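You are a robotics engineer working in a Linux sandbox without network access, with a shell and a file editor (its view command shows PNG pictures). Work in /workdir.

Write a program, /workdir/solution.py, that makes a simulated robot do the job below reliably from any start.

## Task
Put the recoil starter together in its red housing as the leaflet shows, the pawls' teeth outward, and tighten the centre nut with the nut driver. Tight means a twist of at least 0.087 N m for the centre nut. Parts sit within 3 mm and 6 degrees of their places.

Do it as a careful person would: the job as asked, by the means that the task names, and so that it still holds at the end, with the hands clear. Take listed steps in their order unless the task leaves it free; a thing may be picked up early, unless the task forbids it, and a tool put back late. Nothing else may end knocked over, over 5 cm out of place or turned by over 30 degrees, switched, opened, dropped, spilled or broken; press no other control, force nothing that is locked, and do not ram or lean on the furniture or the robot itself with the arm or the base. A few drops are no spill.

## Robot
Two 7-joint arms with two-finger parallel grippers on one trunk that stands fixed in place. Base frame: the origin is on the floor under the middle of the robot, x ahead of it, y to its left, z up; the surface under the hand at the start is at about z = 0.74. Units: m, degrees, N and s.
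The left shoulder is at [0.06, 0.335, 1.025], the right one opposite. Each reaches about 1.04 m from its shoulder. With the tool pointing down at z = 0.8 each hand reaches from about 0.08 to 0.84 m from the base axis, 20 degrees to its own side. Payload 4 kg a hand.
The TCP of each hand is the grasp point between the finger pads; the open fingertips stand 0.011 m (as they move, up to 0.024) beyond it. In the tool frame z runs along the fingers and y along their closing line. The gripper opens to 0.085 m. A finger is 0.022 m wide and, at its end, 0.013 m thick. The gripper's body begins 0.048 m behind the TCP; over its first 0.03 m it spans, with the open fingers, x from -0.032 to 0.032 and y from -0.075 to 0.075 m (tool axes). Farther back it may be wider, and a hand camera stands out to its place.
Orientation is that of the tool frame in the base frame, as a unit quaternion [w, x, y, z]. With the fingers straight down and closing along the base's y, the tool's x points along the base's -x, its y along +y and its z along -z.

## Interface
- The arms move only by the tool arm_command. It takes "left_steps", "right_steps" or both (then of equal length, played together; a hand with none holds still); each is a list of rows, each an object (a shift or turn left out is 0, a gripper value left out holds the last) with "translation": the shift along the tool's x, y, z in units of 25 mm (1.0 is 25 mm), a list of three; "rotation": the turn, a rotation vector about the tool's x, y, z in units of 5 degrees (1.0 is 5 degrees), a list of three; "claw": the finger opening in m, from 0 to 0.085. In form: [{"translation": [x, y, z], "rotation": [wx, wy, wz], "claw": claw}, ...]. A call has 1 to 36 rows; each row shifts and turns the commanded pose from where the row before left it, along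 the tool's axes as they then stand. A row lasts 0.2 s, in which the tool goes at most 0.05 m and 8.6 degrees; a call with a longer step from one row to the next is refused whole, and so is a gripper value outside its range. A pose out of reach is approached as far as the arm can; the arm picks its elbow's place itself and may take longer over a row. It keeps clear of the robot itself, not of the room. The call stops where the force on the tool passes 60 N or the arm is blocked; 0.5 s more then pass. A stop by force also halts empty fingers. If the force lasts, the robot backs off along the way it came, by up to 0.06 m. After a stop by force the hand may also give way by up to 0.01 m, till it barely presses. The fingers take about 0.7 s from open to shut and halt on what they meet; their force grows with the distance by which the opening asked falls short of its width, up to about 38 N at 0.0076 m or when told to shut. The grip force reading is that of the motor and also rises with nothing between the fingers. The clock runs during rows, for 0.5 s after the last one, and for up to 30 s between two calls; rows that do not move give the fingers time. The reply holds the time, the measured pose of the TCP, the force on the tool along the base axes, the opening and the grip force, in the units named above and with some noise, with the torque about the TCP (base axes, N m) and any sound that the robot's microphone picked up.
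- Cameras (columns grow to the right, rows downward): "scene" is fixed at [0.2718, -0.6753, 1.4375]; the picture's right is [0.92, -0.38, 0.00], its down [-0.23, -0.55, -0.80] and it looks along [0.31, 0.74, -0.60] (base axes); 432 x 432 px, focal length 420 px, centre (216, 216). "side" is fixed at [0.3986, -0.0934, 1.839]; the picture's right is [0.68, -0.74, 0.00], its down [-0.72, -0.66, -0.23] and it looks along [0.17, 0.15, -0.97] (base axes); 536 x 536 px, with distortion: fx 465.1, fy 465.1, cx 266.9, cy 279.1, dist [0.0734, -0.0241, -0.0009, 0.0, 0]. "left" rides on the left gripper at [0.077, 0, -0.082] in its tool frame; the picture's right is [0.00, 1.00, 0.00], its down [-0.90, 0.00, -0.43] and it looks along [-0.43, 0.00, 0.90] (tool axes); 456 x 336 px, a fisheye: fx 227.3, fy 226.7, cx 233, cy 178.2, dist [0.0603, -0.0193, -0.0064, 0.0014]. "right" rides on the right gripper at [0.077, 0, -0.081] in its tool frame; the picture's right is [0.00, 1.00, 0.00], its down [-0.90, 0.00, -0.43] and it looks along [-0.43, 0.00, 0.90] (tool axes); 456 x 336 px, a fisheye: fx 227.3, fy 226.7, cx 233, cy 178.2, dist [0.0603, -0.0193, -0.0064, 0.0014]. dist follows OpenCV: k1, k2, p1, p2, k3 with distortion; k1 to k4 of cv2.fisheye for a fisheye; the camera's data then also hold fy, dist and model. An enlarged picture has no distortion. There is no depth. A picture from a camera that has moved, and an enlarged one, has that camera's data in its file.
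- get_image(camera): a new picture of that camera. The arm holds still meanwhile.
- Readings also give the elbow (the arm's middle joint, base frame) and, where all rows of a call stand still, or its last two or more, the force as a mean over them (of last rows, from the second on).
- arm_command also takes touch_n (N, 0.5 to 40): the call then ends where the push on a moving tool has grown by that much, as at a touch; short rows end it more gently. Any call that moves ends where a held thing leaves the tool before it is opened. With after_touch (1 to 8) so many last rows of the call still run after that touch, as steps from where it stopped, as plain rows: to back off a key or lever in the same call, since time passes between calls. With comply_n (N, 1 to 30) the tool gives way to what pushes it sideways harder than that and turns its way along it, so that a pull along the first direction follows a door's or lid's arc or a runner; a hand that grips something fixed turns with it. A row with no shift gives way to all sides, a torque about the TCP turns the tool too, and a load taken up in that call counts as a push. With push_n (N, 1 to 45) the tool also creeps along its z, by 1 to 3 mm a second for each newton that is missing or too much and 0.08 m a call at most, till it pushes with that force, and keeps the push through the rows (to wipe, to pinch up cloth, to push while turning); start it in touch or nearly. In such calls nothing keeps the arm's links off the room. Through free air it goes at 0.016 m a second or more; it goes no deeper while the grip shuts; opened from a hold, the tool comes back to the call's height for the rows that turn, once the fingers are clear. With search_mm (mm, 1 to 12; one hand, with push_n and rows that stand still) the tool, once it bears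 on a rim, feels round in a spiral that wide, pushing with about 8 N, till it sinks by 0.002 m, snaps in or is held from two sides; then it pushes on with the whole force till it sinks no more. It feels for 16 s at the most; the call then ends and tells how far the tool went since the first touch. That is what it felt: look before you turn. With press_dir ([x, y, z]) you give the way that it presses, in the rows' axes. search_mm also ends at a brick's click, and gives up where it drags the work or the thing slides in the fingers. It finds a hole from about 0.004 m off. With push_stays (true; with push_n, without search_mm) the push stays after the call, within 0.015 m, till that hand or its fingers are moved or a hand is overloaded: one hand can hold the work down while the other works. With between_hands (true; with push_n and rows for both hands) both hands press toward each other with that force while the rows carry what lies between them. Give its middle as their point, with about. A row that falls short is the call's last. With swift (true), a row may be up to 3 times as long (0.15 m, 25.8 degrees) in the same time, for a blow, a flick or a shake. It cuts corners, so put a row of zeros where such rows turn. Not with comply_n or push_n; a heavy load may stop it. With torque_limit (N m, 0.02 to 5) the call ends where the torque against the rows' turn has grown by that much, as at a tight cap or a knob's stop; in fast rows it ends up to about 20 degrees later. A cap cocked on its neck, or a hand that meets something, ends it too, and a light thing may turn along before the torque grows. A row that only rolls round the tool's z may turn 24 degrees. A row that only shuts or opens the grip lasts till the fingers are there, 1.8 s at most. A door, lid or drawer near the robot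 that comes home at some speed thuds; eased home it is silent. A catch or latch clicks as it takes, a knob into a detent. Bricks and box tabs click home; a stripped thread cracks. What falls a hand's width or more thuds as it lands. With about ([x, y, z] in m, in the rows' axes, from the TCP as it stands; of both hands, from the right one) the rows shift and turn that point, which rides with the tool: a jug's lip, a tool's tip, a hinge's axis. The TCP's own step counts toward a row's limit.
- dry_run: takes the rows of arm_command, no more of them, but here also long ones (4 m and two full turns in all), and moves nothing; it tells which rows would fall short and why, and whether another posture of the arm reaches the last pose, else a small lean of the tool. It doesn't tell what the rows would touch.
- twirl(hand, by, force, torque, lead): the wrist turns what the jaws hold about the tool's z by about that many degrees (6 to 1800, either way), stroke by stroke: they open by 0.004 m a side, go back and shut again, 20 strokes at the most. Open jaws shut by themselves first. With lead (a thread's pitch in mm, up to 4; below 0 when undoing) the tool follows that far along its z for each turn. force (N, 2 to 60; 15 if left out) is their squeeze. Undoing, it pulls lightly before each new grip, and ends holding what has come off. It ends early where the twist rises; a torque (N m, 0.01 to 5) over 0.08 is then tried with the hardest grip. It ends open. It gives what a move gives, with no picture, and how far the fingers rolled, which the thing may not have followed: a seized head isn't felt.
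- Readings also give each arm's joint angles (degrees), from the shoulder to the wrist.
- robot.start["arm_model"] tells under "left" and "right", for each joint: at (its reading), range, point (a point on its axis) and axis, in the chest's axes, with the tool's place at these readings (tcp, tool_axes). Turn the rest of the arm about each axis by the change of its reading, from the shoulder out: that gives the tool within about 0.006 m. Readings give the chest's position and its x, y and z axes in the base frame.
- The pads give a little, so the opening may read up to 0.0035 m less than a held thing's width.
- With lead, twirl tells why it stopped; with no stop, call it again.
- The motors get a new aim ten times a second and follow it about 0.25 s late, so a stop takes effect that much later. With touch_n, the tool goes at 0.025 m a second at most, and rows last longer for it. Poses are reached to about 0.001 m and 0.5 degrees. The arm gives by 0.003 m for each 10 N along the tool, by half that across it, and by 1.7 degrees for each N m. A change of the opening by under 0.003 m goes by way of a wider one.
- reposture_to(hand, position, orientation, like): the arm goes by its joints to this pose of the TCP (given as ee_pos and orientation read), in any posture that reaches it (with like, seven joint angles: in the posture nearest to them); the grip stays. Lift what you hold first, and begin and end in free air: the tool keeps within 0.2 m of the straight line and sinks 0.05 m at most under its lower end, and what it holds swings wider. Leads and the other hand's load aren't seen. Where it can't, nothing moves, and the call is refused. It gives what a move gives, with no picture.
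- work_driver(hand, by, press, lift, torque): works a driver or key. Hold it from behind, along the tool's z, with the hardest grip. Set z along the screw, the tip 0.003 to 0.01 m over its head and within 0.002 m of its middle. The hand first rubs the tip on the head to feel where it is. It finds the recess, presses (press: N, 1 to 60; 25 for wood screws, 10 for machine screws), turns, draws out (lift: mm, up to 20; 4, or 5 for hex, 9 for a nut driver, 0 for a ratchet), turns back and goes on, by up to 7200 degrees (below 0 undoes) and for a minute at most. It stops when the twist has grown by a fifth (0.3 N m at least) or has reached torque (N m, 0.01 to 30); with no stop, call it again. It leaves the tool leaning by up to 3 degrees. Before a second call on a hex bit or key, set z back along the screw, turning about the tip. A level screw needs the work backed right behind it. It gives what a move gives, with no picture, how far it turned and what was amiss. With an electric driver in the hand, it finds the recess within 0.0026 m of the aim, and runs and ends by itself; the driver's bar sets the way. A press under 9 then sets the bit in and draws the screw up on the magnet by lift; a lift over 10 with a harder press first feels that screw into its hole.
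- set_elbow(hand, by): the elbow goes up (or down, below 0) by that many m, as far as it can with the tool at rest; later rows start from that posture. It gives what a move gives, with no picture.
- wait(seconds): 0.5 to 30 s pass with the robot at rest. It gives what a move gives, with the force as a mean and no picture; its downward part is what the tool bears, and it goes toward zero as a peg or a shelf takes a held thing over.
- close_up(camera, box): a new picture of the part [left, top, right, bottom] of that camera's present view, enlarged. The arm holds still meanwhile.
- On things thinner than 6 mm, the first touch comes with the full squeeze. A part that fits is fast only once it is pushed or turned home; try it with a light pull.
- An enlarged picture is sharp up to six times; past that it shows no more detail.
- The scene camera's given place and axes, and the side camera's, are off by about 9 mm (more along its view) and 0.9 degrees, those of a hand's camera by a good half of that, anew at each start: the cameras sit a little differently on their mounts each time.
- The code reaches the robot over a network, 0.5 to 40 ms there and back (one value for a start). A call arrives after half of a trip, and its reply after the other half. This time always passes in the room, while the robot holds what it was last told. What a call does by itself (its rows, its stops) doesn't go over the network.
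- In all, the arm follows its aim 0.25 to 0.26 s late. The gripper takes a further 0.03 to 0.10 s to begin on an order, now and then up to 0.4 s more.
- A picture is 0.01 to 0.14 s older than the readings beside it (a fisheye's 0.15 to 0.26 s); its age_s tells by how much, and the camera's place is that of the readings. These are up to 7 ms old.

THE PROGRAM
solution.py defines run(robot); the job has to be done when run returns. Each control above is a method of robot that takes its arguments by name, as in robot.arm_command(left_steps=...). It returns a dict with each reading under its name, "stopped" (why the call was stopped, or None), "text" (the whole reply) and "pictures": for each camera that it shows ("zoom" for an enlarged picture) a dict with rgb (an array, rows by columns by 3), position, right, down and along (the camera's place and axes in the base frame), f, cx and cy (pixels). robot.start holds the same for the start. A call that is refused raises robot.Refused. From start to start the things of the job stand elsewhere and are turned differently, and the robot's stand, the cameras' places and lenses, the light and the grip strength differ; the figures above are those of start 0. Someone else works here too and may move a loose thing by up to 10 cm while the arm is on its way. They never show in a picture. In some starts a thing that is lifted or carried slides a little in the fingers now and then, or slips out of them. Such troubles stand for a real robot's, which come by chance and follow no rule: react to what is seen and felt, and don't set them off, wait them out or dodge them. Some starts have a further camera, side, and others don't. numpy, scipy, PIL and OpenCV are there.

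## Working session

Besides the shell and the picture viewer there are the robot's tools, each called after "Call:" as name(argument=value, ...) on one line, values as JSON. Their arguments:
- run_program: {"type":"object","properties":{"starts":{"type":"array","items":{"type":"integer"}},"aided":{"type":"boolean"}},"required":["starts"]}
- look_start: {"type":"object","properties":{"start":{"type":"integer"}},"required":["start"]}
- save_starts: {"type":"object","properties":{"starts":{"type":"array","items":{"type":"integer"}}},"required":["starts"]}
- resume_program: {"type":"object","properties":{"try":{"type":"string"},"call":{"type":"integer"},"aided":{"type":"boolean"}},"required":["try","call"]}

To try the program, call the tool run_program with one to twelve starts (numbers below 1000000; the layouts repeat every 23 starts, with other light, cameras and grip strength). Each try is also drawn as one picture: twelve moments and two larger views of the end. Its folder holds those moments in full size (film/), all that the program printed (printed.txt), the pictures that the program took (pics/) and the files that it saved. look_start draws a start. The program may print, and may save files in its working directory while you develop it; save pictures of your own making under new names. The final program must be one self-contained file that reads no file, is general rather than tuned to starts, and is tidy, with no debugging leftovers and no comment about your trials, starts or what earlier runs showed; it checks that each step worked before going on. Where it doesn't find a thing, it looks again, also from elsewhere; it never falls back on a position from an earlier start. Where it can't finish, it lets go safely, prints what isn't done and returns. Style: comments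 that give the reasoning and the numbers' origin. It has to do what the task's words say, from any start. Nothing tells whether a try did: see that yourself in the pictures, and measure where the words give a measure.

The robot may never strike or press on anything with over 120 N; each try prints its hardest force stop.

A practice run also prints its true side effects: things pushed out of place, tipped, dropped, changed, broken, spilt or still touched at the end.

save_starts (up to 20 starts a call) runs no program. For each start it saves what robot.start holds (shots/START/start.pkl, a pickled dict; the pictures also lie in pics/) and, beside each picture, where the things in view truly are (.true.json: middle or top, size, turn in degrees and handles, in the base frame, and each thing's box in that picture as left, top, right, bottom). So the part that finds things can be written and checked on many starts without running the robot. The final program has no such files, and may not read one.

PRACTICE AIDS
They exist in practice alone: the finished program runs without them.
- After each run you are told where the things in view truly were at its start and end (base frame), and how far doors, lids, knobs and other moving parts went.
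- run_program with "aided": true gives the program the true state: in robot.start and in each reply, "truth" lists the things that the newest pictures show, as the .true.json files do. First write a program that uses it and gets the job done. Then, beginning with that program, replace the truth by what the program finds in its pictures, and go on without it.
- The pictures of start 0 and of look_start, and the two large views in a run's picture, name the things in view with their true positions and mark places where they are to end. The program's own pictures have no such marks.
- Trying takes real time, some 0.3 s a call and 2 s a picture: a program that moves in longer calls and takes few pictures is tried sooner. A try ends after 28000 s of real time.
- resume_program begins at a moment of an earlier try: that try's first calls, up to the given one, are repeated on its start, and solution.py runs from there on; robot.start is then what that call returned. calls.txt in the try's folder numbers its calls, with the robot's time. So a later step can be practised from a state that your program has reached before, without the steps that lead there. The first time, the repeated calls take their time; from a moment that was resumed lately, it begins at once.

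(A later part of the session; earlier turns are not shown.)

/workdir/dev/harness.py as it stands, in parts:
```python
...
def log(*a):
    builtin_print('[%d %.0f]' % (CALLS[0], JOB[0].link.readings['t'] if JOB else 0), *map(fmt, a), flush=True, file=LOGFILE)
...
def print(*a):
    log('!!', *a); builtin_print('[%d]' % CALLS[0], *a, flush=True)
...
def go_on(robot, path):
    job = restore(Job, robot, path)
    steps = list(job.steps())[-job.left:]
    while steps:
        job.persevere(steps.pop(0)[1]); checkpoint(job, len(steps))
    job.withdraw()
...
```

```bash
cd /workdir
grep -v "  stop\|hook\|CHECK" runs/036_start6/log.txt | cut -c1-230 | head -120
```

```text
[57 92] inspect rope reel 0.87 [0.5119, 0.2987, 0.7549] 0
[62 107] inspect guide plate 0.97 [0.6357, -0.3618, 0.746] 0
[67 118] inspect spring cassette 0.93 [0.689, 0.257, 0.746] 0
[72 139] inspect blue washer 0.94 [0.5188, -0.2133, 0.7664] 0
[76 147] inspect steel washer 0.95 [0.5265, -0.2727, 0.7649] 0
[81 185] inspect pawl 0.83 [0.5589, 0.1131, 0.7594] 0
[85 219] inspect pawl 0.82 [0.505, -0.1092, 0.7594] 0
[90 245] inspect friction spring 0.24 [0.5305, -0.3311, 0.77] 0
[94 252] inspect friction spring 0.0 [0.4801, 0.0739, 0.7611] 1
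[98 257] inspect friction spring 0.74 [0.5518, -0.1329, 0.7501] 1
[102 272] inspect centre nut 0.71 [0.5731, -0.4151, 0.7423] 0
[102 272] stock 
      housing [0.505, -0.0, 0.788] rest 0
      leaflet [0.903, 0.045, 0.831] rest 0
      holder [0.476, -0.279, 0.752] rest 0
      rope reel [0.512, 0.299, 0.755] rest 0
      guide plate [0.636, -0.362, 0.746] rest 0
      spring cassette [0.689, 0.257, 0.746] rest 0
      nut driver [0.703, 0.022, 0.754] rest 0
      blue washer [0.519, -0.213, 0.766] rest 0
      steel washer [0.526, -0.273, 0.765] rest 0
      pawl [0.559, 0.113, 0.759] rest 0
      pawl [0.505, -0.109, 0.759] rest 0
      friction spring [0.552, -0.133, 0.75] rest 1
      centre nut [0.573, -0.415, 0.742] rest 0
[105 281] hover spring cassette 0.88 [-0.28  0.1  -0.  ]
[109 286] grip spring cassette [ 0.52 -0.46  0.62] -1.0
[111 289] inhand spring cassette 0.76 [-0.03  0.47  0.63] [-0.01 -0.4   0.04] [0.505, -0.0008, 0.8487] [([0.505, -0.001, 0.849], 28.0, 0)]
[117 297] insert spring cassette [0. 0.] 10.5 11.0 [ 0.8  2.7 -0.7] [-0.35 -0.17]
[123 304] seat spring cassette 0.92 [-0.26 -0.09  0.02] 0.8 -0.3 [([0.505, 0.0, 0.762], 31.0, 0)]
[126 313] hover blue washer 0.94 [0.42 0.04 0.  ]
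[130 317] grip blue washer [-0.18 -1.38  1.  ] 0.4
[132 320] inhand blue washer 0.85 [-0.47  0.55 -0.28] [-0.22  0.32  0.04] [0.5047, -0.0003, 0.8452] [([0.504, -0.001, 0.845], -63.0, 1)]
[138 329] insert blue washer [0. 0.] 2.4 0.6 [1.9 3.  0.9] [ 0.49 -0.28]
[144 336] seat blue washer 0.9 [ 0.13 -0.47  0.16] 1.7 0.1 [([0.505, -0.001, 0.77], -61.0, 0)]
[147 343] hover rope reel 0.81 [ 0.32 -0.4  -0.01]
[151 349] grip rope reel [-0.23  0.46  0.45] 0.3
[153 352] inhand rope reel 0.81 [-0.    0.43  0.08] [ 0.15  0.2  -0.3 ] [0.505, -0.0006, 0.8565] [([0.505, 0.0, 0.857], -88.0, 0)]
[159 361] insert rope reel [0. 0.] 0.3 0.0 [-0.7  3.  -1. ] [-0.52 -0.99]
[165 369] seat rope reel 0.87 [-0.21 -0.29  0.37] 0.4 -0.3 [([0.505, -0.001, 0.788], -88.0, 0)]
[167 373] hover pawl 0.91 [-0.49  0.12 -0.  ]
[171 377] grip pawl [-1.6   0.02  0.06] 0.1
[173 381] inhand pawl 0.81 [0.08 0.21 1.32] [ 0.11 -0.09  0.31] [0.5032, 0.0327, 0.8155] [([0.504, 0.032, 0.816], 91.0, 0), ([0.505, -0.109, 0.759], 129.0, 0)]
[177 384] insert pawl [0. 0.] 3.4 0.0 [-0.3  1.   1.7] [-0.01 -0.32]
[180 387] insert pawl [0. 0.] 1.1 0.0 [-0.1 -0.2  0.1] [-0.16 -0.27]
[186 395] seat pawl 0.8 [ 0.09 -0.61  0.02] 1.4 -0.2 [([0.504, 0.031, 0.805], 91.0, 0), ([0.505, -0.109, 0.759], 129.0, 0)]
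[188 401] hover pawl 0.88 [-0.68 -0.26 -0.  ]
[192 406] grip pawl [ 1.01 -1.86 -0.73] 0.1
[194 412] inhand pawl 0.77 [-0.32  0.3   0.89] [ 0.22 -0.69  0.11] [0.5047, -0.0304, 0.8186] [([0.504, 0.031, 0.805], 91.0, 0), ([0.504, -0.03, 0.819], -89.0, 1)]
[198 415] insert pawl [0. 0.] -0.3 0.0 [0.1 0.9 2.6] [ 0.37 -0.62]
[205 428] seat pawl 0.83 [-0.75  0.14  1.46] 2.3 -0.2 [([0.504, 0.031, 0.805], 92.0, 0), ([0.506, -0.032, 0.805], -88.0, 0)]
[205 428] relocate friction spring True left [0.4329, -0.2215, 0.76]
[207 434] hover friction spring 0.71 [-0.42 -0.23 -0.  ]
[211 439] grip friction spring [-0.54 -0.11  1.22] -0.2
[213 445] inhand friction spring 0.76 [ 0.09  0.33 -0.07] [-0.02 -0.94  0.29] [0.4321, -0.2203, 0.7819] [([0.432, -0.221, 0.782], -134.0, 155)]
[224 461] inspect friction spring 0.9 [0.434, -0.2223, 0.7617] 0
[226 466] hover friction spring 0.86 [ 0.59 -0.05  0.  ]
[230 471] grip friction spring [ 0.08 -0.98 -0.44] 0.7
[232 474] inhand friction spring 0.77 [-0.31  0.57  0.35] [-0.16 -1.05  0.01] [0.506, 0.0007, 0.8499] [([0.505, 0.001, 0.851], -154.0, 179)]
[238 480] insert friction spring [0. 0.] 0.7 0.0 [ 1.3 -1.1  0.3] [ 0.3  -0.09]
[244 488] seat friction spring 0.9 [-0.71  0.41  0.1 ] 0.3 -0.4 [([0.504, 0.0, 0.809], -155.0, 180)]
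[246 493] hover guide plate 0.92 [ 0.29 -0.12 -0.  ]
[250 497] grip guide plate [0.4655, -0.6801, 0.7176] 0.3
[252 501] inhand guide plate 0.85 [-0.1   0.47 -0.46] [-0.14  1.02 -0.22] [0.5013, 0.0022, 0.8481] [([0.501, 0.002, 0.848], 25.0, 0)]
[257 506] insert guide plate [0. 0.] 0.6 0.0 [ 0.1 -0.5 -0.5] [ 0.24 -0.13]
[263 515] seat guide plate 0.96 [-0.06 -0.52 -0.12] 1.0 -3.0 [([0.505, -0.001, 0.821], 25.0, 0)]
[265 522] hover steel washer 0.95 [-0.43 -0.78 -0.  ]
[269 526] grip steel washer [0.48 0.   0.66] -0.8
[271 529] inhand steel washer 0.8 [-0.19  0.54 -0.35] [-0.13  1.23  0.05] [0.5016, 0.0006, 0.8479] [([0.501, 0.001, 0.848], -57.0, 1)]
[275 533] insert steel washer [0. 0.] 1.4 1.9 [1.2 0.2 0.9] [-0.26 -0.83]
[281 543] seat steel washer 0.98 [-0.32 -0.16 -0.57] 2.4 -0.2 [([0.505, 0.0, 0.828], -57.0, 0)]
[283 548] hover centre nut 0.79 [ 0.47 -0.18  0.  ]
[287 552] grip centre nut [-0.09  0.86 -0.49] 0.4
[289 556] inhand centre nut 0.67 [-0.03  0.34 -0.7 ] [0.1  0.36 0.17] [0.5051, -0.0001, 0.848] [([0.505, 0.0, 0.847], 50.0, 1)]
[293 559] insert centre nut [0. 0.] 0.0 0.0 [-0.1  0.8  0.9] [0.28 0.18]
[295 607] twirl 2 {'fingers rolled': 720.0, 'strokes': 5} [-0.52  0.3  20.41]
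[303 621] nut 0.75 [ 0.23  0.29 -4.03] 18.6092 [([0.505, 0.0, 0.835], 49.0, 0)]
[308 697] twirl 2.5 {'fingers rolled': 900.0, 'strokes': 7} [-0.42  0.1  18.81]
[309 744] twirl 2.07 {'stopped': 'the twist at the wrist rose to the torque asked for', 'fingers rolled': 469.0, 'strokes': 5} [ 0.38  0.1  17.91]
[310 754] twirl 0.77 {'stopped': 'the twist at the wrist rose to the torque asked for', 'fingers rolled': 1.0, 'strokes': 2} [ 0.28  0.1  17.91]
[317 768] nut 0.77 [ 0.2   0.22 -7.81] 6.0667 [([0.505, 0.0, 0.831], 96.0, 0)]
[321 774] reel 0.86 -1.3 [([0.505, 0.0, 0.788], -91.0, 0)]
[331 790] reel 0.85 -0.7 [([0.505, 0.0, 0.788], -91.0, 0)]
[341 808] reel 0.84 -0.2 [([0.505, 0.0, 0.788], -90.0, 0)]
[351 825] reel 0.86 -0.1 [([0.505, 0.0, 0.788], -90.0, 0)]
[361 841] reel 0.85 0.5 [([0.505, 0.0, 0.788], -90.0, 0)]
[371 858] reel 0.86 0.7 [([0.505, 0.0, 0.788], -89.0, 0)]
[375 864] nut 0.77 [-0.01  0.11 -7.65] 7.2414 [([0.505, 0.0, 0.831], 97.0, 0)]
[380 876] inspect driver 0.74 [0.7033, 0.0226, 0.754] 89.704
[382 883] hover nut driver 0.71 [1.95 0.59 0.  ]
[386 889] grip nut driver [0.28 1.75 1.63] -0.6
[393 904] hold [0.7, 0.78, 0.8] tip [ 2.01 -3.63  1.15] neck [-1.37  0.82 15.34] 0.0272
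[403 917] try False False [(97.0, 0.828), (-63.0, 0.826), (20.0, 0.815), (-89.0, 0.773)]
[407 919] hold [0.65, 0.76, 0.83] tip [0.86 2.2  0.  ] neck [-1.28  0.69 15.2 ] 0.0272
[417 933] try False False [(97.0, 0.828), (-63.0, 0.826), (20.0, 0.815), (-89.0, 0.773)]
[421 935] hold [0.62, 0.76, 0.81] tip [-0.13  1.83  0.19] neck [-1.51  0.57 15.29] 0.0272
[429 947] stroke -10 -23 -23 None [ 0.3  0.5 -3.3] [0.13, -0.06, 0.07]
[432 950] try True False [(80.0, 0.828), (-66.0, 0.826), (17.0, 0.814), (-90.0, 0.773)]
[436 953] hold [0.67, 0.75, 0.83] tip [ 1.68  1.44 -0.1 ] neck [-1.28 -0.47 15.12] 0.0272
[445 969] stroke 35 -23 -23 None [ 0.8 -0.4 -3.5] [-0.12, -0.06, 0.04]
[448 971] try True False [(19.0, 0.828), (-70.0, 0.826), (13.0, 0.814), (-92.0, 0.773)]
[452 973] hold [0.66, 0.75, 0.86] tip [-1.22  3.57  0.02] neck [-1.25 -0.45 15.12] 0.0272
[460 986] !! Trying again, as arm_command was refused: row 1 steps farther than a row can; nothing moved.
[471 1014] nut 0.73 [-0.03  0.24 -7.7 ] 48.3668 [([0.505, 0.0, 0.831], 19.0, 0)]
[475 1020] inspect driver 0.76 [0.702, 0.0214, 0.7531] 89.0246
[475 1020] !! Trying again, as the fingers cannot get at the nut driver.
[481 1027] nut 0.74 [ 0.19  0.16 -7.8 ] 48.5006 [([0.505, 0.0, 0.831], 19.0, 0)]
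[481 1027] !! Trying again, as the fingers cannot get at the nut driver.
[487 1034] nut 0.72 [ 0.24  0.15 -8.47] -10.3293 [([0.505, 0.0, 0.831], 19.0, 0)]
[487 1034] !! Trying again, as the fingers cannot get at the nut driver.
[493 1041] nut 0.73 [ 0.23  0.15 -8.17] 48.3341 [([0.505, 0.0, 0.831], 19.0, 0)]
[493 1041] !! Trying again, as the fingers cannot get at the nut driver.
[499 1048] nut 0.74 [ 0.2   0.03 -8.09] 48.7194 [([0.505, 0.0, 0.831], 19.0, 0)]
[499 1048] !! Trying again, as the fingers cannot get at the nut driver.
[505 1055] nut 0.73 [-0.02  0.25 -7.61] 48.4042 [([0.505, 0.0, 0.831], 19.0, 0)]
[505 1055] !! Trying again, as the fingers cannot get at the nut driver.
[511 1062] nut 0.74 [ 0.07  0.06 -7.85] 48.5551 [([0.505, 0.0, 0.831], 19.0, 0)]
[511 1062] !! Trying again, as the fingers cannot get at the nut driver.
[517 1070] nut 0.74 [ 0.01  0.14 -7.68] 48.7663 [([0.505, 0.0, 0.831], 19.0, 0)]
[517 1070] !! Trying again, as the fingers cannot get at the nut driver.
```

```bash
cd /workdir; ls runs/036_start6/pics | grep -v json | tail -50 | tr '\n' ' '; sed -n '/^\[386 /,/^\[471 /p' runs/036_start6/log.txt | cut -c1-150; cat mont.py | head -20
```

```text
407_zoom.png 409_zoom.png 411_zoom.png 413_zoom.png 417_zoom.png 419_zoom.png 421_zoom.png 430_zoom.png 431_zoom.png 432_zoom.png 443_scene.png 445_zoom.png 446_zoom.png 447_zoom.png 457_scene.png 459_zoom.png 460_zoom.png 461_zoom.png 472_scene.png 474_zoom.png 475_zoom.png 476_zoom.png 488_scene.png 490_zoom.png 491_zoom.png 492_zoom.png 509_zoom.png 511_zoom.png 513_zoom.png 515_zoom.png 520_zoom.png 522_zoom.png 526_zoom.png 528_zoom.png 532_zoom.png 534_zoom.png 538_zoom.png 540_zoom.png 544_zoom.png 546_zoom.png 550_zoom.png 552_zoom.png 556_zoom.png 558_zoom.png 562_zoom.png 565_zoom.png 569_zoom.png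 571_zoom.png 575_zoom.png 577_zoom.png [386 889] grip nut driver [0.28 1.75 1.63] -0.6
[393 904] hold [0.7, 0.78, 0.8] tip [ 2.01 -3.63  1.15] neck [-1.37  0.82 15.34] 0.0272
[397 909]   stop arm_command stopped in row 2 (left hand): the force on the tool changed 
[397 909]   hook [0.35 1.99 0.09]
[398 910]   hook [-0.17  2.06  0.16]
[399 913]   hook [ 0.01  0.43 -0.04]
[400 915]   hook [ 0.19 -1.86 -0.32]
[403 917] try False False [(97.0, 0.828), (-63.0, 0.826), (20.0, 0.815), (-89.0, 0.773)]
[407 919] hold [0.65, 0.76, 0.83] tip [0.86 2.2  0.  ] neck [-1.28  0.69 15.2 ] 0.0272
[411 925]   stop arm_command stopped in row 2 (left hand): the force on the tool changed 
[411 925]   hook [-0.26  1.75  0.14]
[412 926]   hook [-0.38  1.67 -0.04]
[413 928]   hook [-1.21 -0.26  0.07]
[414 930]   hook [ 0.88 -1.09 -0.19]
[417 933] try False False [(97.0, 0.828), (-63.0, 0.826), (20.0, 0.815), (-89.0, 0.773)]
[421 935] hold [0.62, 0.76, 0.81] tip [-0.13  1.83  0.19] neck [-1.51  0.57 15.29] 0.0272
[425 940]   stop arm_command stopped in row 1 (left hand): the force on the tool changed 
[425 940]   hook [1.45 0.3  0.46]
[426 941]   hook [ 0.65  0.27 -2.43]
[429 947] stroke -10 -23 -23 None [ 0.3  0.5 -3.3] [0.13, -0.06, 0.07]
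[432 950] try True False [(80.0, 0.828), (-66.0, 0.826), (17.0, 0.814), (-90.0, 0.773)]
[436 953] hold [0.67, 0.75, 0.83] tip [ 1.68  1.44 -0.1 ] neck [-1.28 -0.47 15.12] 0.0272
[440 960]   stop arm_command stopped in row 2 (left hand): the force on the tool changed 
[440 960]   hook [-0.06  1.17 -0.51]
[441 961]   hook [-0.52  0.96 -0.32]
[442 963]   hook [-0.53  0.15 -2.78]
[445 969] stroke 35 -23 -23 None [ 0.8 -0.4 -3.5] [-0.12, -0.06, 0.04]
[448 971] try True False [(19.0, 0.828), (-70.0, 0.826), (13.0, 0.814), (-92.0, 0.773)]
[452 973] hold [0.66, 0.75, 0.86] tip [-1.22  3.57  0.02] neck [-1.25 -0.45 15.12] 0.0272
[456 980]   hook [-0.54  1.15 -0.16]
[457 981]   hook [-1.03  0.89 -0.88]
[460 986] !! Trying again, as arm_command was refused: row 1 steps farther than a row can; nothing moved.
[464 1003]   stop arm_command stopped in row 12 (left hand): the force on the tool changed
[471 1014] nut 0.73 [-0.03  0.24 -7.7 ] 48.3668 [([0.505, 0.0, 0.831], 19.0, 0)]
import sys, cv2, numpy as np
def montage(ims, cols, out, size=None):
    if size: ims=[cv2.resize(i,(size,int(size*i.shape[0]/i.shape[1])),interpolation=cv2.INTER_CUBIC) for i in ims]
    h=max(i.shape[0] for i in ims); w=max(i.shape[1] for i in ims)
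    rows=(len(ims)+cols-1)//cols
    M=np.zeros((rows*h,cols*w,3),np.uint8)
    for k,i in enumerate(ims):
        if i.ndim==2: i=np.dstack([i]*3)
        M[(k//cols)*h:(k//cols)*h+i.shape[0],(k%cols)*w:(k%cols)*w+i.shape[1]]=i
    cv2.imwrite(out,M)
if __name__=='__main__':
    out=sys.argv[1]; cols=int(sys.argv[2]); size=int(sys.argv[3])
    ims=[]
    for f in sys.argv[4:]:
        i=cv2.imread(f)
        cv2.putText(i,'/'.join(f.split('/')[-3:]).replace('pics/','').replace('.png',''),(3,14),cv2.FONT_HERSHEY_SIMPLEX,0.45,(0,255,255),1)
        ims.append(i)
    montage(ims,cols,out,size or None)
```

```bash
cd /workdir; P=runs/036_start6/pics; python3 mont.py v/a.png 3 400 $P/43[012]_zoom.png $P/49[012]_zoom.png
```

```text
(no output)
```

View /workdir/v/a.png

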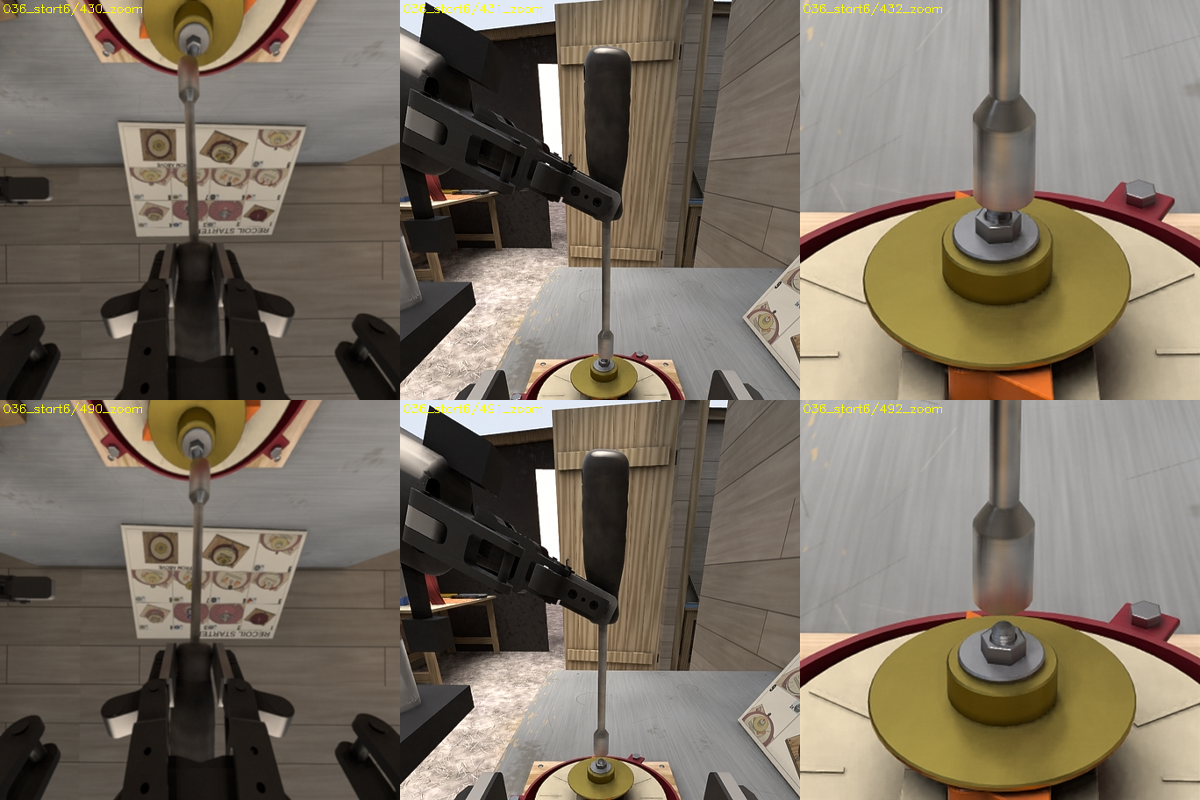

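```bash
cd /workdir; grep -v "  stop\|hook\|CHECK\|^      " runs/036_start1/log.txt | sed 's/(\[/[/g; s/, /,/g' | cut -c1-170 | awk '!/hover|\] seat|\] inspect (rope|guide|spring|blue|steel)/' | head -110
```

```text
[80 190] inspect pawl 0.89 [0.7122,-0.0435,0.7469] 0
[84 224] inspect pawl 0.26 [0.5781,-0.0844,0.7595] 5
[88 235] inspect pawl 0.0 [0.5815,-0.0495,0.7453] 5
[93 250] inspect pawl 0.89 [0.5381,0.1553,0.7629] 0
[97 273] inspect friction spring 0.9 [0.4658,0.049,0.7575] 0
[101 286] inspect centre nut 0.73 [0.4129,0.0519,0.7418] 0
[101 286] stock 
[101 286] relocate pawl False left [0.5097,0.2617,0.7395]
[107 298] grip pawl [-1.33  0.82  1.13] -2.1
[109 302] inhand pawl 0.32 [-0.01  0.17  0.2 ] [ 0.18 -4.8  -0.5 ] [0.5061,0.2609,0.7652] [[0.712,-0.044,0.747],-137.0,0),[0.504,0.259,0.766],-146.0,2)]
[120 319] grip spring cassette [-0.12 -0.58  0.64] -0.2
[122 322] inhand spring cassette 0.74 [-0.07 -0.31  1.92] [-0.23  0.78  0.13] [0.5525,0.1,0.8473] [[0.552,0.1,0.849],83.0,0)]
[128 331] insert spring cassette [0. 0.] 10.7 11.0 [-0.5  0.5 -1. ] [0.64 0.2 ]
[140 346] grip blue washer [ 0.98  0.55 -0.87] -1.0
[142 349] inhand blue washer 0.85 [-0.33 -0.31  0.61] [ 0.07 -1.19 -0.03] [0.5554,0.1016,0.8448] [[0.555,0.102,0.846],-71.0,0)]
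[148 357] insert blue washer [0. 0.] 2.3 0.6 [ 2.5 -2.   0.7] [-0.33  0.65]
[160 377] grip rope reel [-0.69  0.71  0.57] 0.5
[162 380] inhand rope reel 0.81 [-0.26 -0.41  0.28] [ 0.03 -0.03 -0.17] [0.5547,0.1023,0.8598] [[0.554,0.103,0.861],92.0,0)]
[168 388] insert rope reel [0. 0.] 1.1 0.0 [ 1.5 -1.8 -1.4] [-0.13  0.36]
[174 396] relocate pawl False left [0.4976,-0.1057,0.7555]
[180 407] grip pawl [ 0.13 -0.6   1.23] -1.8
[182 411] inhand pawl 0.4 [0.17 0.2  1.07] [ 0.07 -2.55 -0.57] [0.4955,-0.1124,0.7799] [[0.495,-0.115,0.782],-110.0,2),[0.504,0.257,0.747],-147.0,0)]
[191 423] inspect pawl 0.89 [0.5039,0.2571,0.7469] 0
[197 436] grip pawl [-1.61  0.28 -0.21] 0.4
[199 439] inhand pawl 0.81 [-0.   -0.23  1.04] [-0.33  0.85 -0.  ] [0.5541,0.0685,0.8143] [[0.494,-0.11,0.763],-110.0,0),[0.554,0.068,0.816],-89.0,1)]
[203 443] insert pawl [0. 0.] 0.0 0.0 [-0.1 -0.2  1.2] [ 0.38 -0.57]
[213 455] inspect pawl 0.88 [0.4939,-0.1094,0.7629] 0
[219 467] grip pawl [-0.1  -0.58  0.29] 0.0
[221 475] inhand pawl 0.78 [ 0.03 -0.14  2.42] [-0.03 -2.4   0.72] [0.5539,0.1328,0.8157] [[0.554,0.132,0.816],90.0,0),[0.555,0.068,0.805],-88.0,0)]
[225 478] insert pawl [0. 0.] 1.1 0.0 [-0.2  1.2  1.3] [ 0.24 -1.25]
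[238 501] grip friction spring [ 0.01  0.16 -0.57] -0.3
[240 504] inhand friction spring 0.69 [-0.37 -0.26 -1.05] [ 0.13 -1.02  0.03] [0.5563,0.1012,0.8489] [[0.556,0.101,0.85],25.0,0)]
[246 510] insert friction spring [0. 0.] 1.6 0.0 [-1.5 -0.4  2.4] [ 0.93 -0.04]
[259 530] grip guide plate [0.76 0.12 0.34] -0.4
[261 534] inhand guide plate 0.83 [-0.09 -0.1  -0.04] [ 0.04  0.91 -0.15] [0.5544,0.0967,0.8503] [[0.555,0.097,0.851],-81.0,0)]
[266 539] insert guide plate [0. 0.] 0.0 0.0 [-1.1  0.  -0.3] [0.02 0.04]
[278 554] grip steel washer [ 0.26 -0.99  0.09] 0.2
[280 558] inhand steel washer 0.81 [ 0.18 -0.09  0.56] [ 0.11 -1.85  0.01] [0.5526,0.0998,0.8442] [[0.553,0.1,0.845],-68.0,0)]
[284 561] insert steel washer [0. 0.] 1.9 1.9 [-0.9 -1.5  1. ] [0.25 0.54]
[296 575] grip centre nut [ 0.64 -0.13 -0.17] 0.6
[298 578] inhand centre nut 0.62 [ 0.08 -0.13 -0.3 ] [-0.11  1.08  0.05] [0.5572,0.1002,0.8437] [[0.558,0.1,0.844],130.0,0)]
[302 581] insert centre nut [0. 0.] -1.1 0.0 [-0.7 -0.4 -2.1] [-0.62 -0.13]
[304 628] twirl 2 {'fingers rolled': 720.0,'strokes': 5} [-0.48 -0.17 21.04]
[311 641] nut 0.75 [ 0.04  0.   -4.73] 38.7732 [[0.555,0.1,0.835],130.0,0)]
[316 708] twirl 2.5 {'fingers rolled': 890.0,'strokes': 6} [-0.48 -0.17 18.14]
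[317 776] twirl 1.39 {'fingers rolled': 247.0,'strokes': 9} [ 0.02  0.73 17.64]
[318 807] twirl 0.71 {'stopped': 'the twist at the wrist rose to the torque asked for','fingers rolled': 230.0,'strokes': 3} [-0.28 -0.37 17.64]
[325 821] nut 0.72 [-0.02  0.05 -7.57] 48.3033 [[0.555,0.1,0.831],-161.0,0)]
[329 826] nut 0.73 [-0.45 -0.06 -6.8 ] 48.1098 [[0.555,0.1,0.831],-161.0,0)]
[334 845] twirl 1.8 {'stopped': 'the twist at the wrist rose to the torque asked for','fingers rolled': 2.0,'strokes': 2} [-0.28 -0.17 18.04]
[340 855] nut 0.74 [-0.1  -0.04 -7.78] 46.1109 [[0.555,0.1,0.831],-165.0,0)]
[344 860] reel 0.84 -1.5 [[0.554,0.1,0.788],89.0,0)]
[354 878] reel 0.84 -0.8 [[0.554,0.1,0.788],89.0,0)]
[364 895] reel 0.83 -0.3 [[0.554,0.1,0.788],90.0,0)]
[374 912] reel 0.82 0.2 [[0.554,0.1,0.788],90.0,0)]
[384 930] reel 0.85 0.1 [[0.554,0.1,0.788],90.0,0)]
[394 948] reel 0.84 0.6 [[0.555,0.1,0.788],91.0,0)]
[398 955] nut 0.73 [ 0.03  0.1  -8.41] 46.1295 [[0.555,0.1,0.831],-164.0,0)]
[403 966] inspect driver 0.71 [0.7257,0.1341,0.7535] 99.2825
[409 978] grip nut driver [-0.76 -1.35  0.13] -0.3
[416 992] hold [0.6,0.75,0.86] tip [ 1.28 -1.53  1.59] neck [-2.38 -0.3  12.62] 0.0277
[426 1007] try False False [(-164.0,0.829),(-25.0,0.827),(-84.0,0.815),(91.0,0.773)]
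[430 1010] hold [0.67,0.74,0.89] tip [-0.59  1.51  0.21] neck [-2.51 -1.24 12.44] 0.0273
[440 1024] try False False [(-164.0,0.829),(-25.0,0.827),(-84.0,0.815),(91.0,0.773)]
[444 1025] hold [0.67,0.75,0.86] tip [-0.67  1.54 -0.42] neck [-2.15 -1.31 12.68] 0.0273
[453 1040] stroke 20 -11 -11 None [ 1.5 -0.5 -2.5] [-0.01,-0.12,0.03]
[456 1042] try True False [(152.0,0.828),(-32.0,0.826),(-90.0,0.814),(88.0,0.773)]
[460 1044] hold [0.66,0.74,0.89] tip [1.12 2.08 0.07] neck [-2.16 -1.41 12.6 ] 0.0273
[470 1059] try False False [(140.0,0.828),(-35.0,0.826),(-93.0,0.814),(87.0,0.773)]
[474 1062] hold [0.67,0.74,0.81] tip [1.19 0.37 0.08] neck [-2.39 -1.43 12.9 ] 0.0269
[484 1076] try False False [(140.0,0.828),(-35.0,0.826),(-93.0,0.814),(87.0,0.773)]
[488 1077] hold [0.68,0.73,0.88] tip [-0.56  1.26  0.01] neck [-2.38 -1.49 12.9 ] 0.0269
[498 1092] try False False [(135.0,0.828),(-37.0,0.826),(-95.0,0.814),(86.0,0.773)]
[502 1094] hold [0.68,0.74,0.88] tip [-0.96  0.82  0.23] neck [-2.61 -1.52 12.87] 0.0262
[512 1109] try False False [(135.0,0.828),(-37.0,0.826),(-95.0,0.814),(86.0,0.773)]
[516 1113] hold [0.66,0.75,0.84] tip [-1.6   1.03  0.22] neck [-2.81 -1.55 12.8 ] 0.0262
[525 1125] try False False [(135.0,0.828),(-37.0,0.826),(-95.0,0.814),(86.0,0.773)]
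[529 1127] hold [0.64,0.73,0.87] tip [-1.42  0.81 -0.32] neck [-2.51 -1.61 12.96] 0.0262
[539 1141] try False False [(135.0,0.828),(-37.0,0.826),(-95.0,0.814),(86.0,0.773)]
[543 1144] hold [0.67,0.74,0.81] tip [-0.62  0.6   0.6 ] neck [-3.14 -1.62 12.93] 0.0262
[552 1158] try False False [(135.0,0.828),(-37.0,0.826),(-95.0,0.814),(86.0,0.773)]
[556 1162] hold [0.68,0.71,0.83] tip [-0.7   0.64  0.05] neck [-3.3  -1.6  13.18] 0.0262
[566 1175] try False False [(135.0,0.828),(-37.0,0.826),(-95.0,0.814),(86.0,0.773)]
[570 1176] hold [0.68,0.74,0.88] tip [-1.54  0.68 -0.06] neck [-3.11 -1.65 12.89] 0.0262
[580 1191] try False False [(118.0,0.828),(-43.0,0.826),(-100.0,0.814),(84.0,0.773)]
[590 1214] nut 0.73 [-0.12  0.14 -7.81] 26.4243 [[0.555,0.1,0.831],118.0,0)]
[594 1221] inspect driver 0.69 [0.7216,0.1314,0.7544] 98.386
[600 1233] grip nut driver [ 1.66  0.53 -0.48] -0.5
[607 1248] hold [0.64,0.75,0.86] tip [ 3.76 -1.95  2.28] neck [-0.89 -0.74 12.29] 0.0263
[616 1263] stroke 21 -11 -11 None [ 2.1 -1.5  1.8] [-0.08,-0.13,0.09]
[619 1265] try True False [(86.0,0.828),(-46.0,0.826),(-103.0,0.814),(83.0,0.773)]
[623 1266] hold [0.67,0.71,0.88] tip [ 1.9   1.28 -0.22] neck [-0.81 -1.1  12.66] 0.0263
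[632 1283] stroke 47 -11 -11 None [-0.8 -2.2 -0.6] [-0.2,-0.04,0.19]
[635 1285] try True False [(26.0,0.828),(-51.0,0.826),(-108.0,0.814),(81.0,0.772)]
[639 1287] hold [0.67,0.72,0.88] tip [0.31 2.31 0.06] neck [-0.8  -1.25 12.54] 0.0263
[647 1302] stroke 54 28 -11 stopped in row 4 (left hand): the torque grew by the amount asked; the commanded pose is now the measured one [-1.6  0.9 -0.1] [0.09,0.04,-0.0
[649 1305] stroke 32 15 -11 stopped in row 4 (left hand): the torque grew by the amount asked; the commanded pose is now the measured one [-0.2  0.3 -0.6] [0.05,0.18,0.03
[652 1307] try True True [(-10.0,0.828),(-54.0,0.826),(-111.0,0.814),(80.0,0.772)]
[662 1330] reel 0.82 -9.5 [[0.555,0.1,0.787],80.0,0)]
[672 1348] reel 0.81 -8.4 [[0.555,0.1,0.788],81.0,0)]
[682 1365] reel 0.82 -8.0 [[0.555,0.1,0.788],82.0,0)]
[692 1383] reel 0.82 -7.6 [[0.555,0.1,0.788],82.0,0)]
[702 1400] reel 0.82 -6.9 [[0.554,0.1,0.788],83.0,0)]
[712 1418] reel 0.8 -6.1 [[0.554,0.1,0.788],83.0,0)]
[722 1435] reel 0.81 -6.0 [[0.554,0.1,0.788],84.0,0)]
[732 1451] reel 0.82 -6.1 [[0.554,0.1,0.788],84.0,0)]
[742 1468] reel 0.8 -5.6 [[0.554,0.1,0.788],84.0,0)]
[752 1484] reel 0.82 -5.7 [[0.554,0.1,0.788],84.0,0)]
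[762 1500] reel 0.81 -5.3 [[0.554,0.1,0.788],84.0,0)]
[772 1518] reel 0.82 -5.3 [[0.554,0.1,0.788],84.0,0)]
```

```bash
cd /workdir; for s in 1 4; do sed -n '/grip nut driver/,$p' runs/036_start$s/log.txt | grep "hook\|try\|hold\|stroke" | python3 -c "
import sys,re
out=''
for l in sys.stdin:
    l=l.strip(); m=re.match(r'\[(\d+) \d+\]\s+(\w+) (.*)',l)
    k,r=m.group(2),m.group(3)
    if k=='hook': out+=re.sub(r'\s+',' ',r)
    elif k=='hold': out+=m.group(1)+' '+re.sub(r'\s+',' ',r[r.index('tip'):r.index('neck')])+r[-6:]+' '
    elif k=='stroke': out+=' S'+' '.join(r.split()[:2])
    else: print(out, r[:22]); out=''
"; done; sed -n '/^\[9[0-9] /,/^\[12[0-9] /p' runs/036_start4/log.txt | cut -c1-200 | grep -v "^      " | head -30
```

```text
416 tip [ 1.28 -1.53 1.59] 0.0277 [-0.24 0.94 2.18][-0.48 1.32 1.77][ 0.16 -0.4 1.78][ 0.41 -0.98 0.66] False False [(-164.0, 
430 tip [-0.59 1.51 0.21] 0.0273 [-0.09 1.91 2.01][0.83 0.87 1.93][0.17 0.52 2.13][-0.05 -0.38 2.37] False False [(-164.0, 
444 tip [-0.67 1.54 -0.42] 0.0273 [0.09 1.22 1.32][ 0.24 0.16 -1.98][ 0.56 0.41 -2.34] S20 -11 True False [(152.0, 0.
460 tip [1.12 2.08 0.07] 0.0273 [-0.72 1.34 1.9 ][-0.07 1.18 1.96][-0.55 0.21 0.22][ 1. 0.65 -0.34] False False [(140.0, 0
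474 tip [1.19 0.37 0.08] 0.0269 [-0.07 0.62 1.59][-0.21 0.56 1.5 ][0.9 0.68 1.68][-0.42 -0.03 1.69] False False [(140.0, 0
488 tip [-0.56 1.26 0.01] 0.0269 [-0.82 1.35 1.45][-1.01 1.42 1.59][0.24 0.9 1.09][0.61 0.27 1.65] False False [(135.0, 0
502 tip [-0.96 0.82 0.23] 0.0262 [-0.87 0.13 2.03][-0.86 0.19 1.93][-0.21 0.89 1.73][0.4662, 0.5235, 0.8437] False False [(135.0, 0
516 tip [-1.6 1.03 0.22] 0.0262 [0.75 1.42 2.26][0.41 1.2 2.16][0.09 0.77 1.77][-0.46 -3.02 2.44] False False [(135.0, 0
529 tip [-1.42 0.81 -0.32] 0.0262 [0.39 0.7 1.96][1.32 1.4 1.92][-1.08 0.49 0.96][0.13 0.14 1.35] False False [(135.0, 0
543 tip [-0.62 0.6 0.6 ] 0.0262 [-1.14 0.26 2.24][-0.71 0.56 1.78][0.29 1.2 1.73][0.736, 0.865, 0.7346] False False [(135.0, 0
556 tip [-0.7 0.64 0.05] 0.0262 [-0.19 1.02 2.05][0.09 2.13 1.69][0.43 0.99 1.79][ 0.13 -3.07 2.26] False False [(135.0, 0
570 tip [-1.54 0.68 -0.06] 0.0262 [-0.03 1.35 2.2 ][-1.3 2.59 1.45][0.23 0.55 0.39][0.23 0.41 0.24] False False [(118.0, 0
607 tip [ 3.76 -1.95 2.28] 0.0263 [0.06 1.51 0.95][-0.1 1.19 0.87][-0.04 -0.4 -0.21] S21 -11 True False [(86.0, 0.8
623 tip [ 1.9 1.28 -0.22] 0.0263 [-1.03 0.73 0.94][-0.82 0.59 0.86][-0.46 -0.36 -1.65] S47 -11 True False [(26.0, 0.8
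639 tip [0.31 2.31 0.06] 0.0263 [-0.33 0.45 0.49][-0.21 0.83 0.62] S54 28 S32 15 True True [(-10.0, 0.8
438 tip [ 3.42 -2.02 0.41] 0.0277 [0.09 0.73 0.93][-0.34 1.06 0.97][-0.22 0.04 0.96][-0.56 -0.75 -0.35] S7 -6 True False [(-142.0, 0
455 tip [ 0.83 -0.32 0.42] 0.0277 [-0.76 1.27 1.26][-0.83 1.09 1.17][ 0.84 -0.56 -2.43] S52 -6 True False [(156.0, 0.
471 tip [ 2.72 -0.91 -0.15] 0.0273 [-0.51 0.76 1.3 ][0.08 1.64 1.18][ 0.01 -1.28 -1.06] S52 -6 True False [(96.0, 0.8
487 tip [ 2.31 0.09 -0.18] 0.0273 [-0.2 1.46 0.58][-0.83 0.91 0.4 ][-0.01 -0.91 -0.48] S52 34 S38 27 True True [(63.0, 0.82
[90 253] inspect friction spring 0.9 [0.7011, -0.1134, 0.7462] 0
[94 269] inspect centre nut 0.76 [0.424, -0.1942, 0.7426] 0
[94 269] stock 
[94 269] CHECKPOINT 12 cpu 165
[94 269] relocate pawl False right [0.4399, -0.0103, 0.7402]
[96 276] hover pawl 0.87 [-0.09 -0.19 -0.  ]
[100 280] grip pawl [-0.65  0.38 -0.05] -0.1
[102 284] inhand pawl 0.1 [-0.15  0.02 -0.53] [ 0.   -0.82 -0.01] [0.4447, -0.012, 0.7633] [([0.786, -0.053, 0.744], 112.0, 90), ([0.451, -0.009, 0.761], 30.0, 7)]
[102 284] !! Trying again, as the pawl has shifted in the fingers.
[105 290]   stop arm_command stopped in row 6 (right hand): the force on the tool changed
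[112 304] hover spring cassette 0.85 [ 0.19 -0.01 -0.  ]
[116 308] grip spring cassette [ 0.07 -0.47  0.56] -0.5
[118 312] inhand spring cassette 0.8 [-0.28 -0.05  0.38] [-0.27 -0.2   0.17] [0.5562, 0.1505, 0.85] [([0.556, 0.151, 0.85], -135.0, 0)]
[124 320] insert spring cassette [0. 0.] 11.3 11.0 [ 0.2  0.  -0.2] [1.03 0.47]
```

```bash
cd /workdir; ls runs/036_start1/*.pkl | tr '\n' ' '; ls runs/036_start1/pics | grep -v json | sed -n '75,135p' | tr '\n' ' '; cat runs/036_start1/pics/$(ls runs/036_start1/pics | grep json | sed -n 100p); cat dev/dd.py; sed -n 1,38p dev/data.py
```

```text
runs/036_start1/state_101.pkl runs/036_start1/state_134.pkl runs/036_start1/state_154.pkl runs/036_start1/state_174.pkl runs/036_start1/state_209.pkl runs/036_start1/state_21.pkl runs/036_start1/state_232.pkl runs/036_start1/state_252.pkl runs/036_start1/state_272.pkl runs/036_start1/state_290.pkl runs/036_start1/state_340.pkl runs/036_start1/state_394.pkl runs/036_start1/state_658.pkl 209_zoom.png 217_zoom.png 219_zoom.png 221_zoom.png 228_zoom.png 236_zoom.png 238_zoom.png 240_zoom.png 242_zoom.png 245_zoom.png 251_zoom.png 261_zoom.png 263_zoom.png 265_zoom.png 271_zoom.png 282_zoom.png 284_zoom.png 287_zoom.png 293_zoom.png 303_zoom.png 305_zoom.png 307_zoom.png 313_zoom.png 321_zoom.png 323_zoom.png 325_zoom.png 332_zoom.png 344_zoom.png 346_zoom.png 361_zoom.png 363_zoom.png 365_zoom.png 367_zoom.png 376_zoom.png 378_zoom.png 380_zoom.png 382_zoom.png 391_zoom.png 393_zoom.png 401_zoom.png 403_zoom.png 411_zoom.png 414_zoom.png 422_zoom.png 424_zoom.png 432_zoom.png 434_zoom.png 436_zoom.png 438_zoom.png 442_zoom.png 444_zoom.png 446_zoom.png 455_zoom.png 456_zoom.png 457_zoom.png 467_scene.png 469_zoom.png 470_zoom.png 471_zoom.png 481_scene.png 483_zoom.png {"position": [0.339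, 0.0713, 0.8914], "right": [0.2293, 0.9733, -0.0012], "down": [0.878, -0.2063, 0.4318], "along": [0.42, -0.1001, -0.9019], "f": 1335.0, "cx": 264.3, "cy": 168.0, "age_s": 0.209}import sys,pickle; sys.path.insert(0,'/workdir/dev')
from sol import *
D=pickle.load(open(sys.argv[1],'rb')); ims=[]
for tag,T,T2,views,bl in D:
    for d in views:
        v=View.__new__(View); v.__dict__=d
        B=[]
        for boxes,p in bl:
            f=Fingers(.03); f.boxes=boxes; B.append((f,p))
        im=np.ascontiguousarray(v.rgb[...,::-1])
        for P,c in ((T,(0,0,255)),(T2,(0,255,0))):
            for u in v.edges(DRIVER,P,B)[1]: cv2.circle(im,tuple(np.round(u).astype(int).tolist()),0,c,-1)
        cv2.putText(im,tag,(5,15),0,.5,(0,255,255)); ims.append(cv2.resize(im,(456,456)))
while len(ims)%3: ims.append(0*ims[0])
cv2.imwrite('/workdir/v/a.png',np.vstack([np.hstack(ims[i:i+3]) for i in range(0,len(ims),3)]))
import pickle, glob, sys
from sol import *
from mont import montage
np.set_printoptions(suppress=True,linewidth=150,precision=2)
def unpack(d):
    v=View(d,d['pose']); v.reported=d['reported']; v.d=d; return v
def load(s):
    f=sorted(glob.glob(f'/workdir/runs/*_start{s}/data.pkl'))[-1]
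    D=pickle.load(open(f,'rb'))
    for k in ('cal','survey','close'): D[k]=[unpack(d) for d in D[k]]
    return D
def draw(v,shape,T,blockers=(),im=None,col=(0,255,0)):
    im=v.rgb[...,::-1].copy() if im is None else im
    P,uv,n=v.edges(shape,T,blockers)
    for p in uv: cv2.circle(im,tuple(np.round(p*16).astype(int)),10,col,-1,cv2.LINE_AA,4)
    return im
def bgr(v): return v.rgb[...,::-1].copy()
def text(im,s,y=14):
    cv2.putText(im,s,(3,y),cv2.FONT_HERSHEY_SIMPLEX,0.5,(0,255,255),1); return im
STARTS=(0,1,2,3,4,5,6,8,9,10,11)
def pairs(name):
    for s in STARTS:
        D=load(s)
        for t in D['truth']:
            if name in t['name']:
                V=[v for v in D['close'] if np.allclose(v.d['centre'],t['centre'])]
                if len(V)==2: yield s,t,V,D
def load_all(s):
    import json
    D=load(s); d=sorted(glob.glob(f'/workdir/runs/*_start{s}/data.pkl'))[-1][:-9]
    fs=sorted(glob.glob(d+'/pics/*left.json')+glob.glob(d+'/pics/*right.json'))[-6:]
    D['wide']=[]
    for f,v in zip(fs,D['survey'][1::3]):
        j=json.load(open(f)); j['rgb']=cv2.imread(f[:-4]+'png')[...,::-1].copy()
        w=View(j,frame(camera_axes(j),v.d['tool'][:3,3])@D['mounts'][v.d['side']][0]); w.target=v.d['tile'].copy(); w.target[2]=.74; w.radius=.3; D['wide'].append(w)
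    for v in D['survey']: v.target=v.d['tile'].copy(); v.target[2]=.74; v.radius=.115
    D['bench']=Bench(level([*D['H'][:2],D['H'][2]-SLOT_HEIGHT],D['yaw']))
    return D
```

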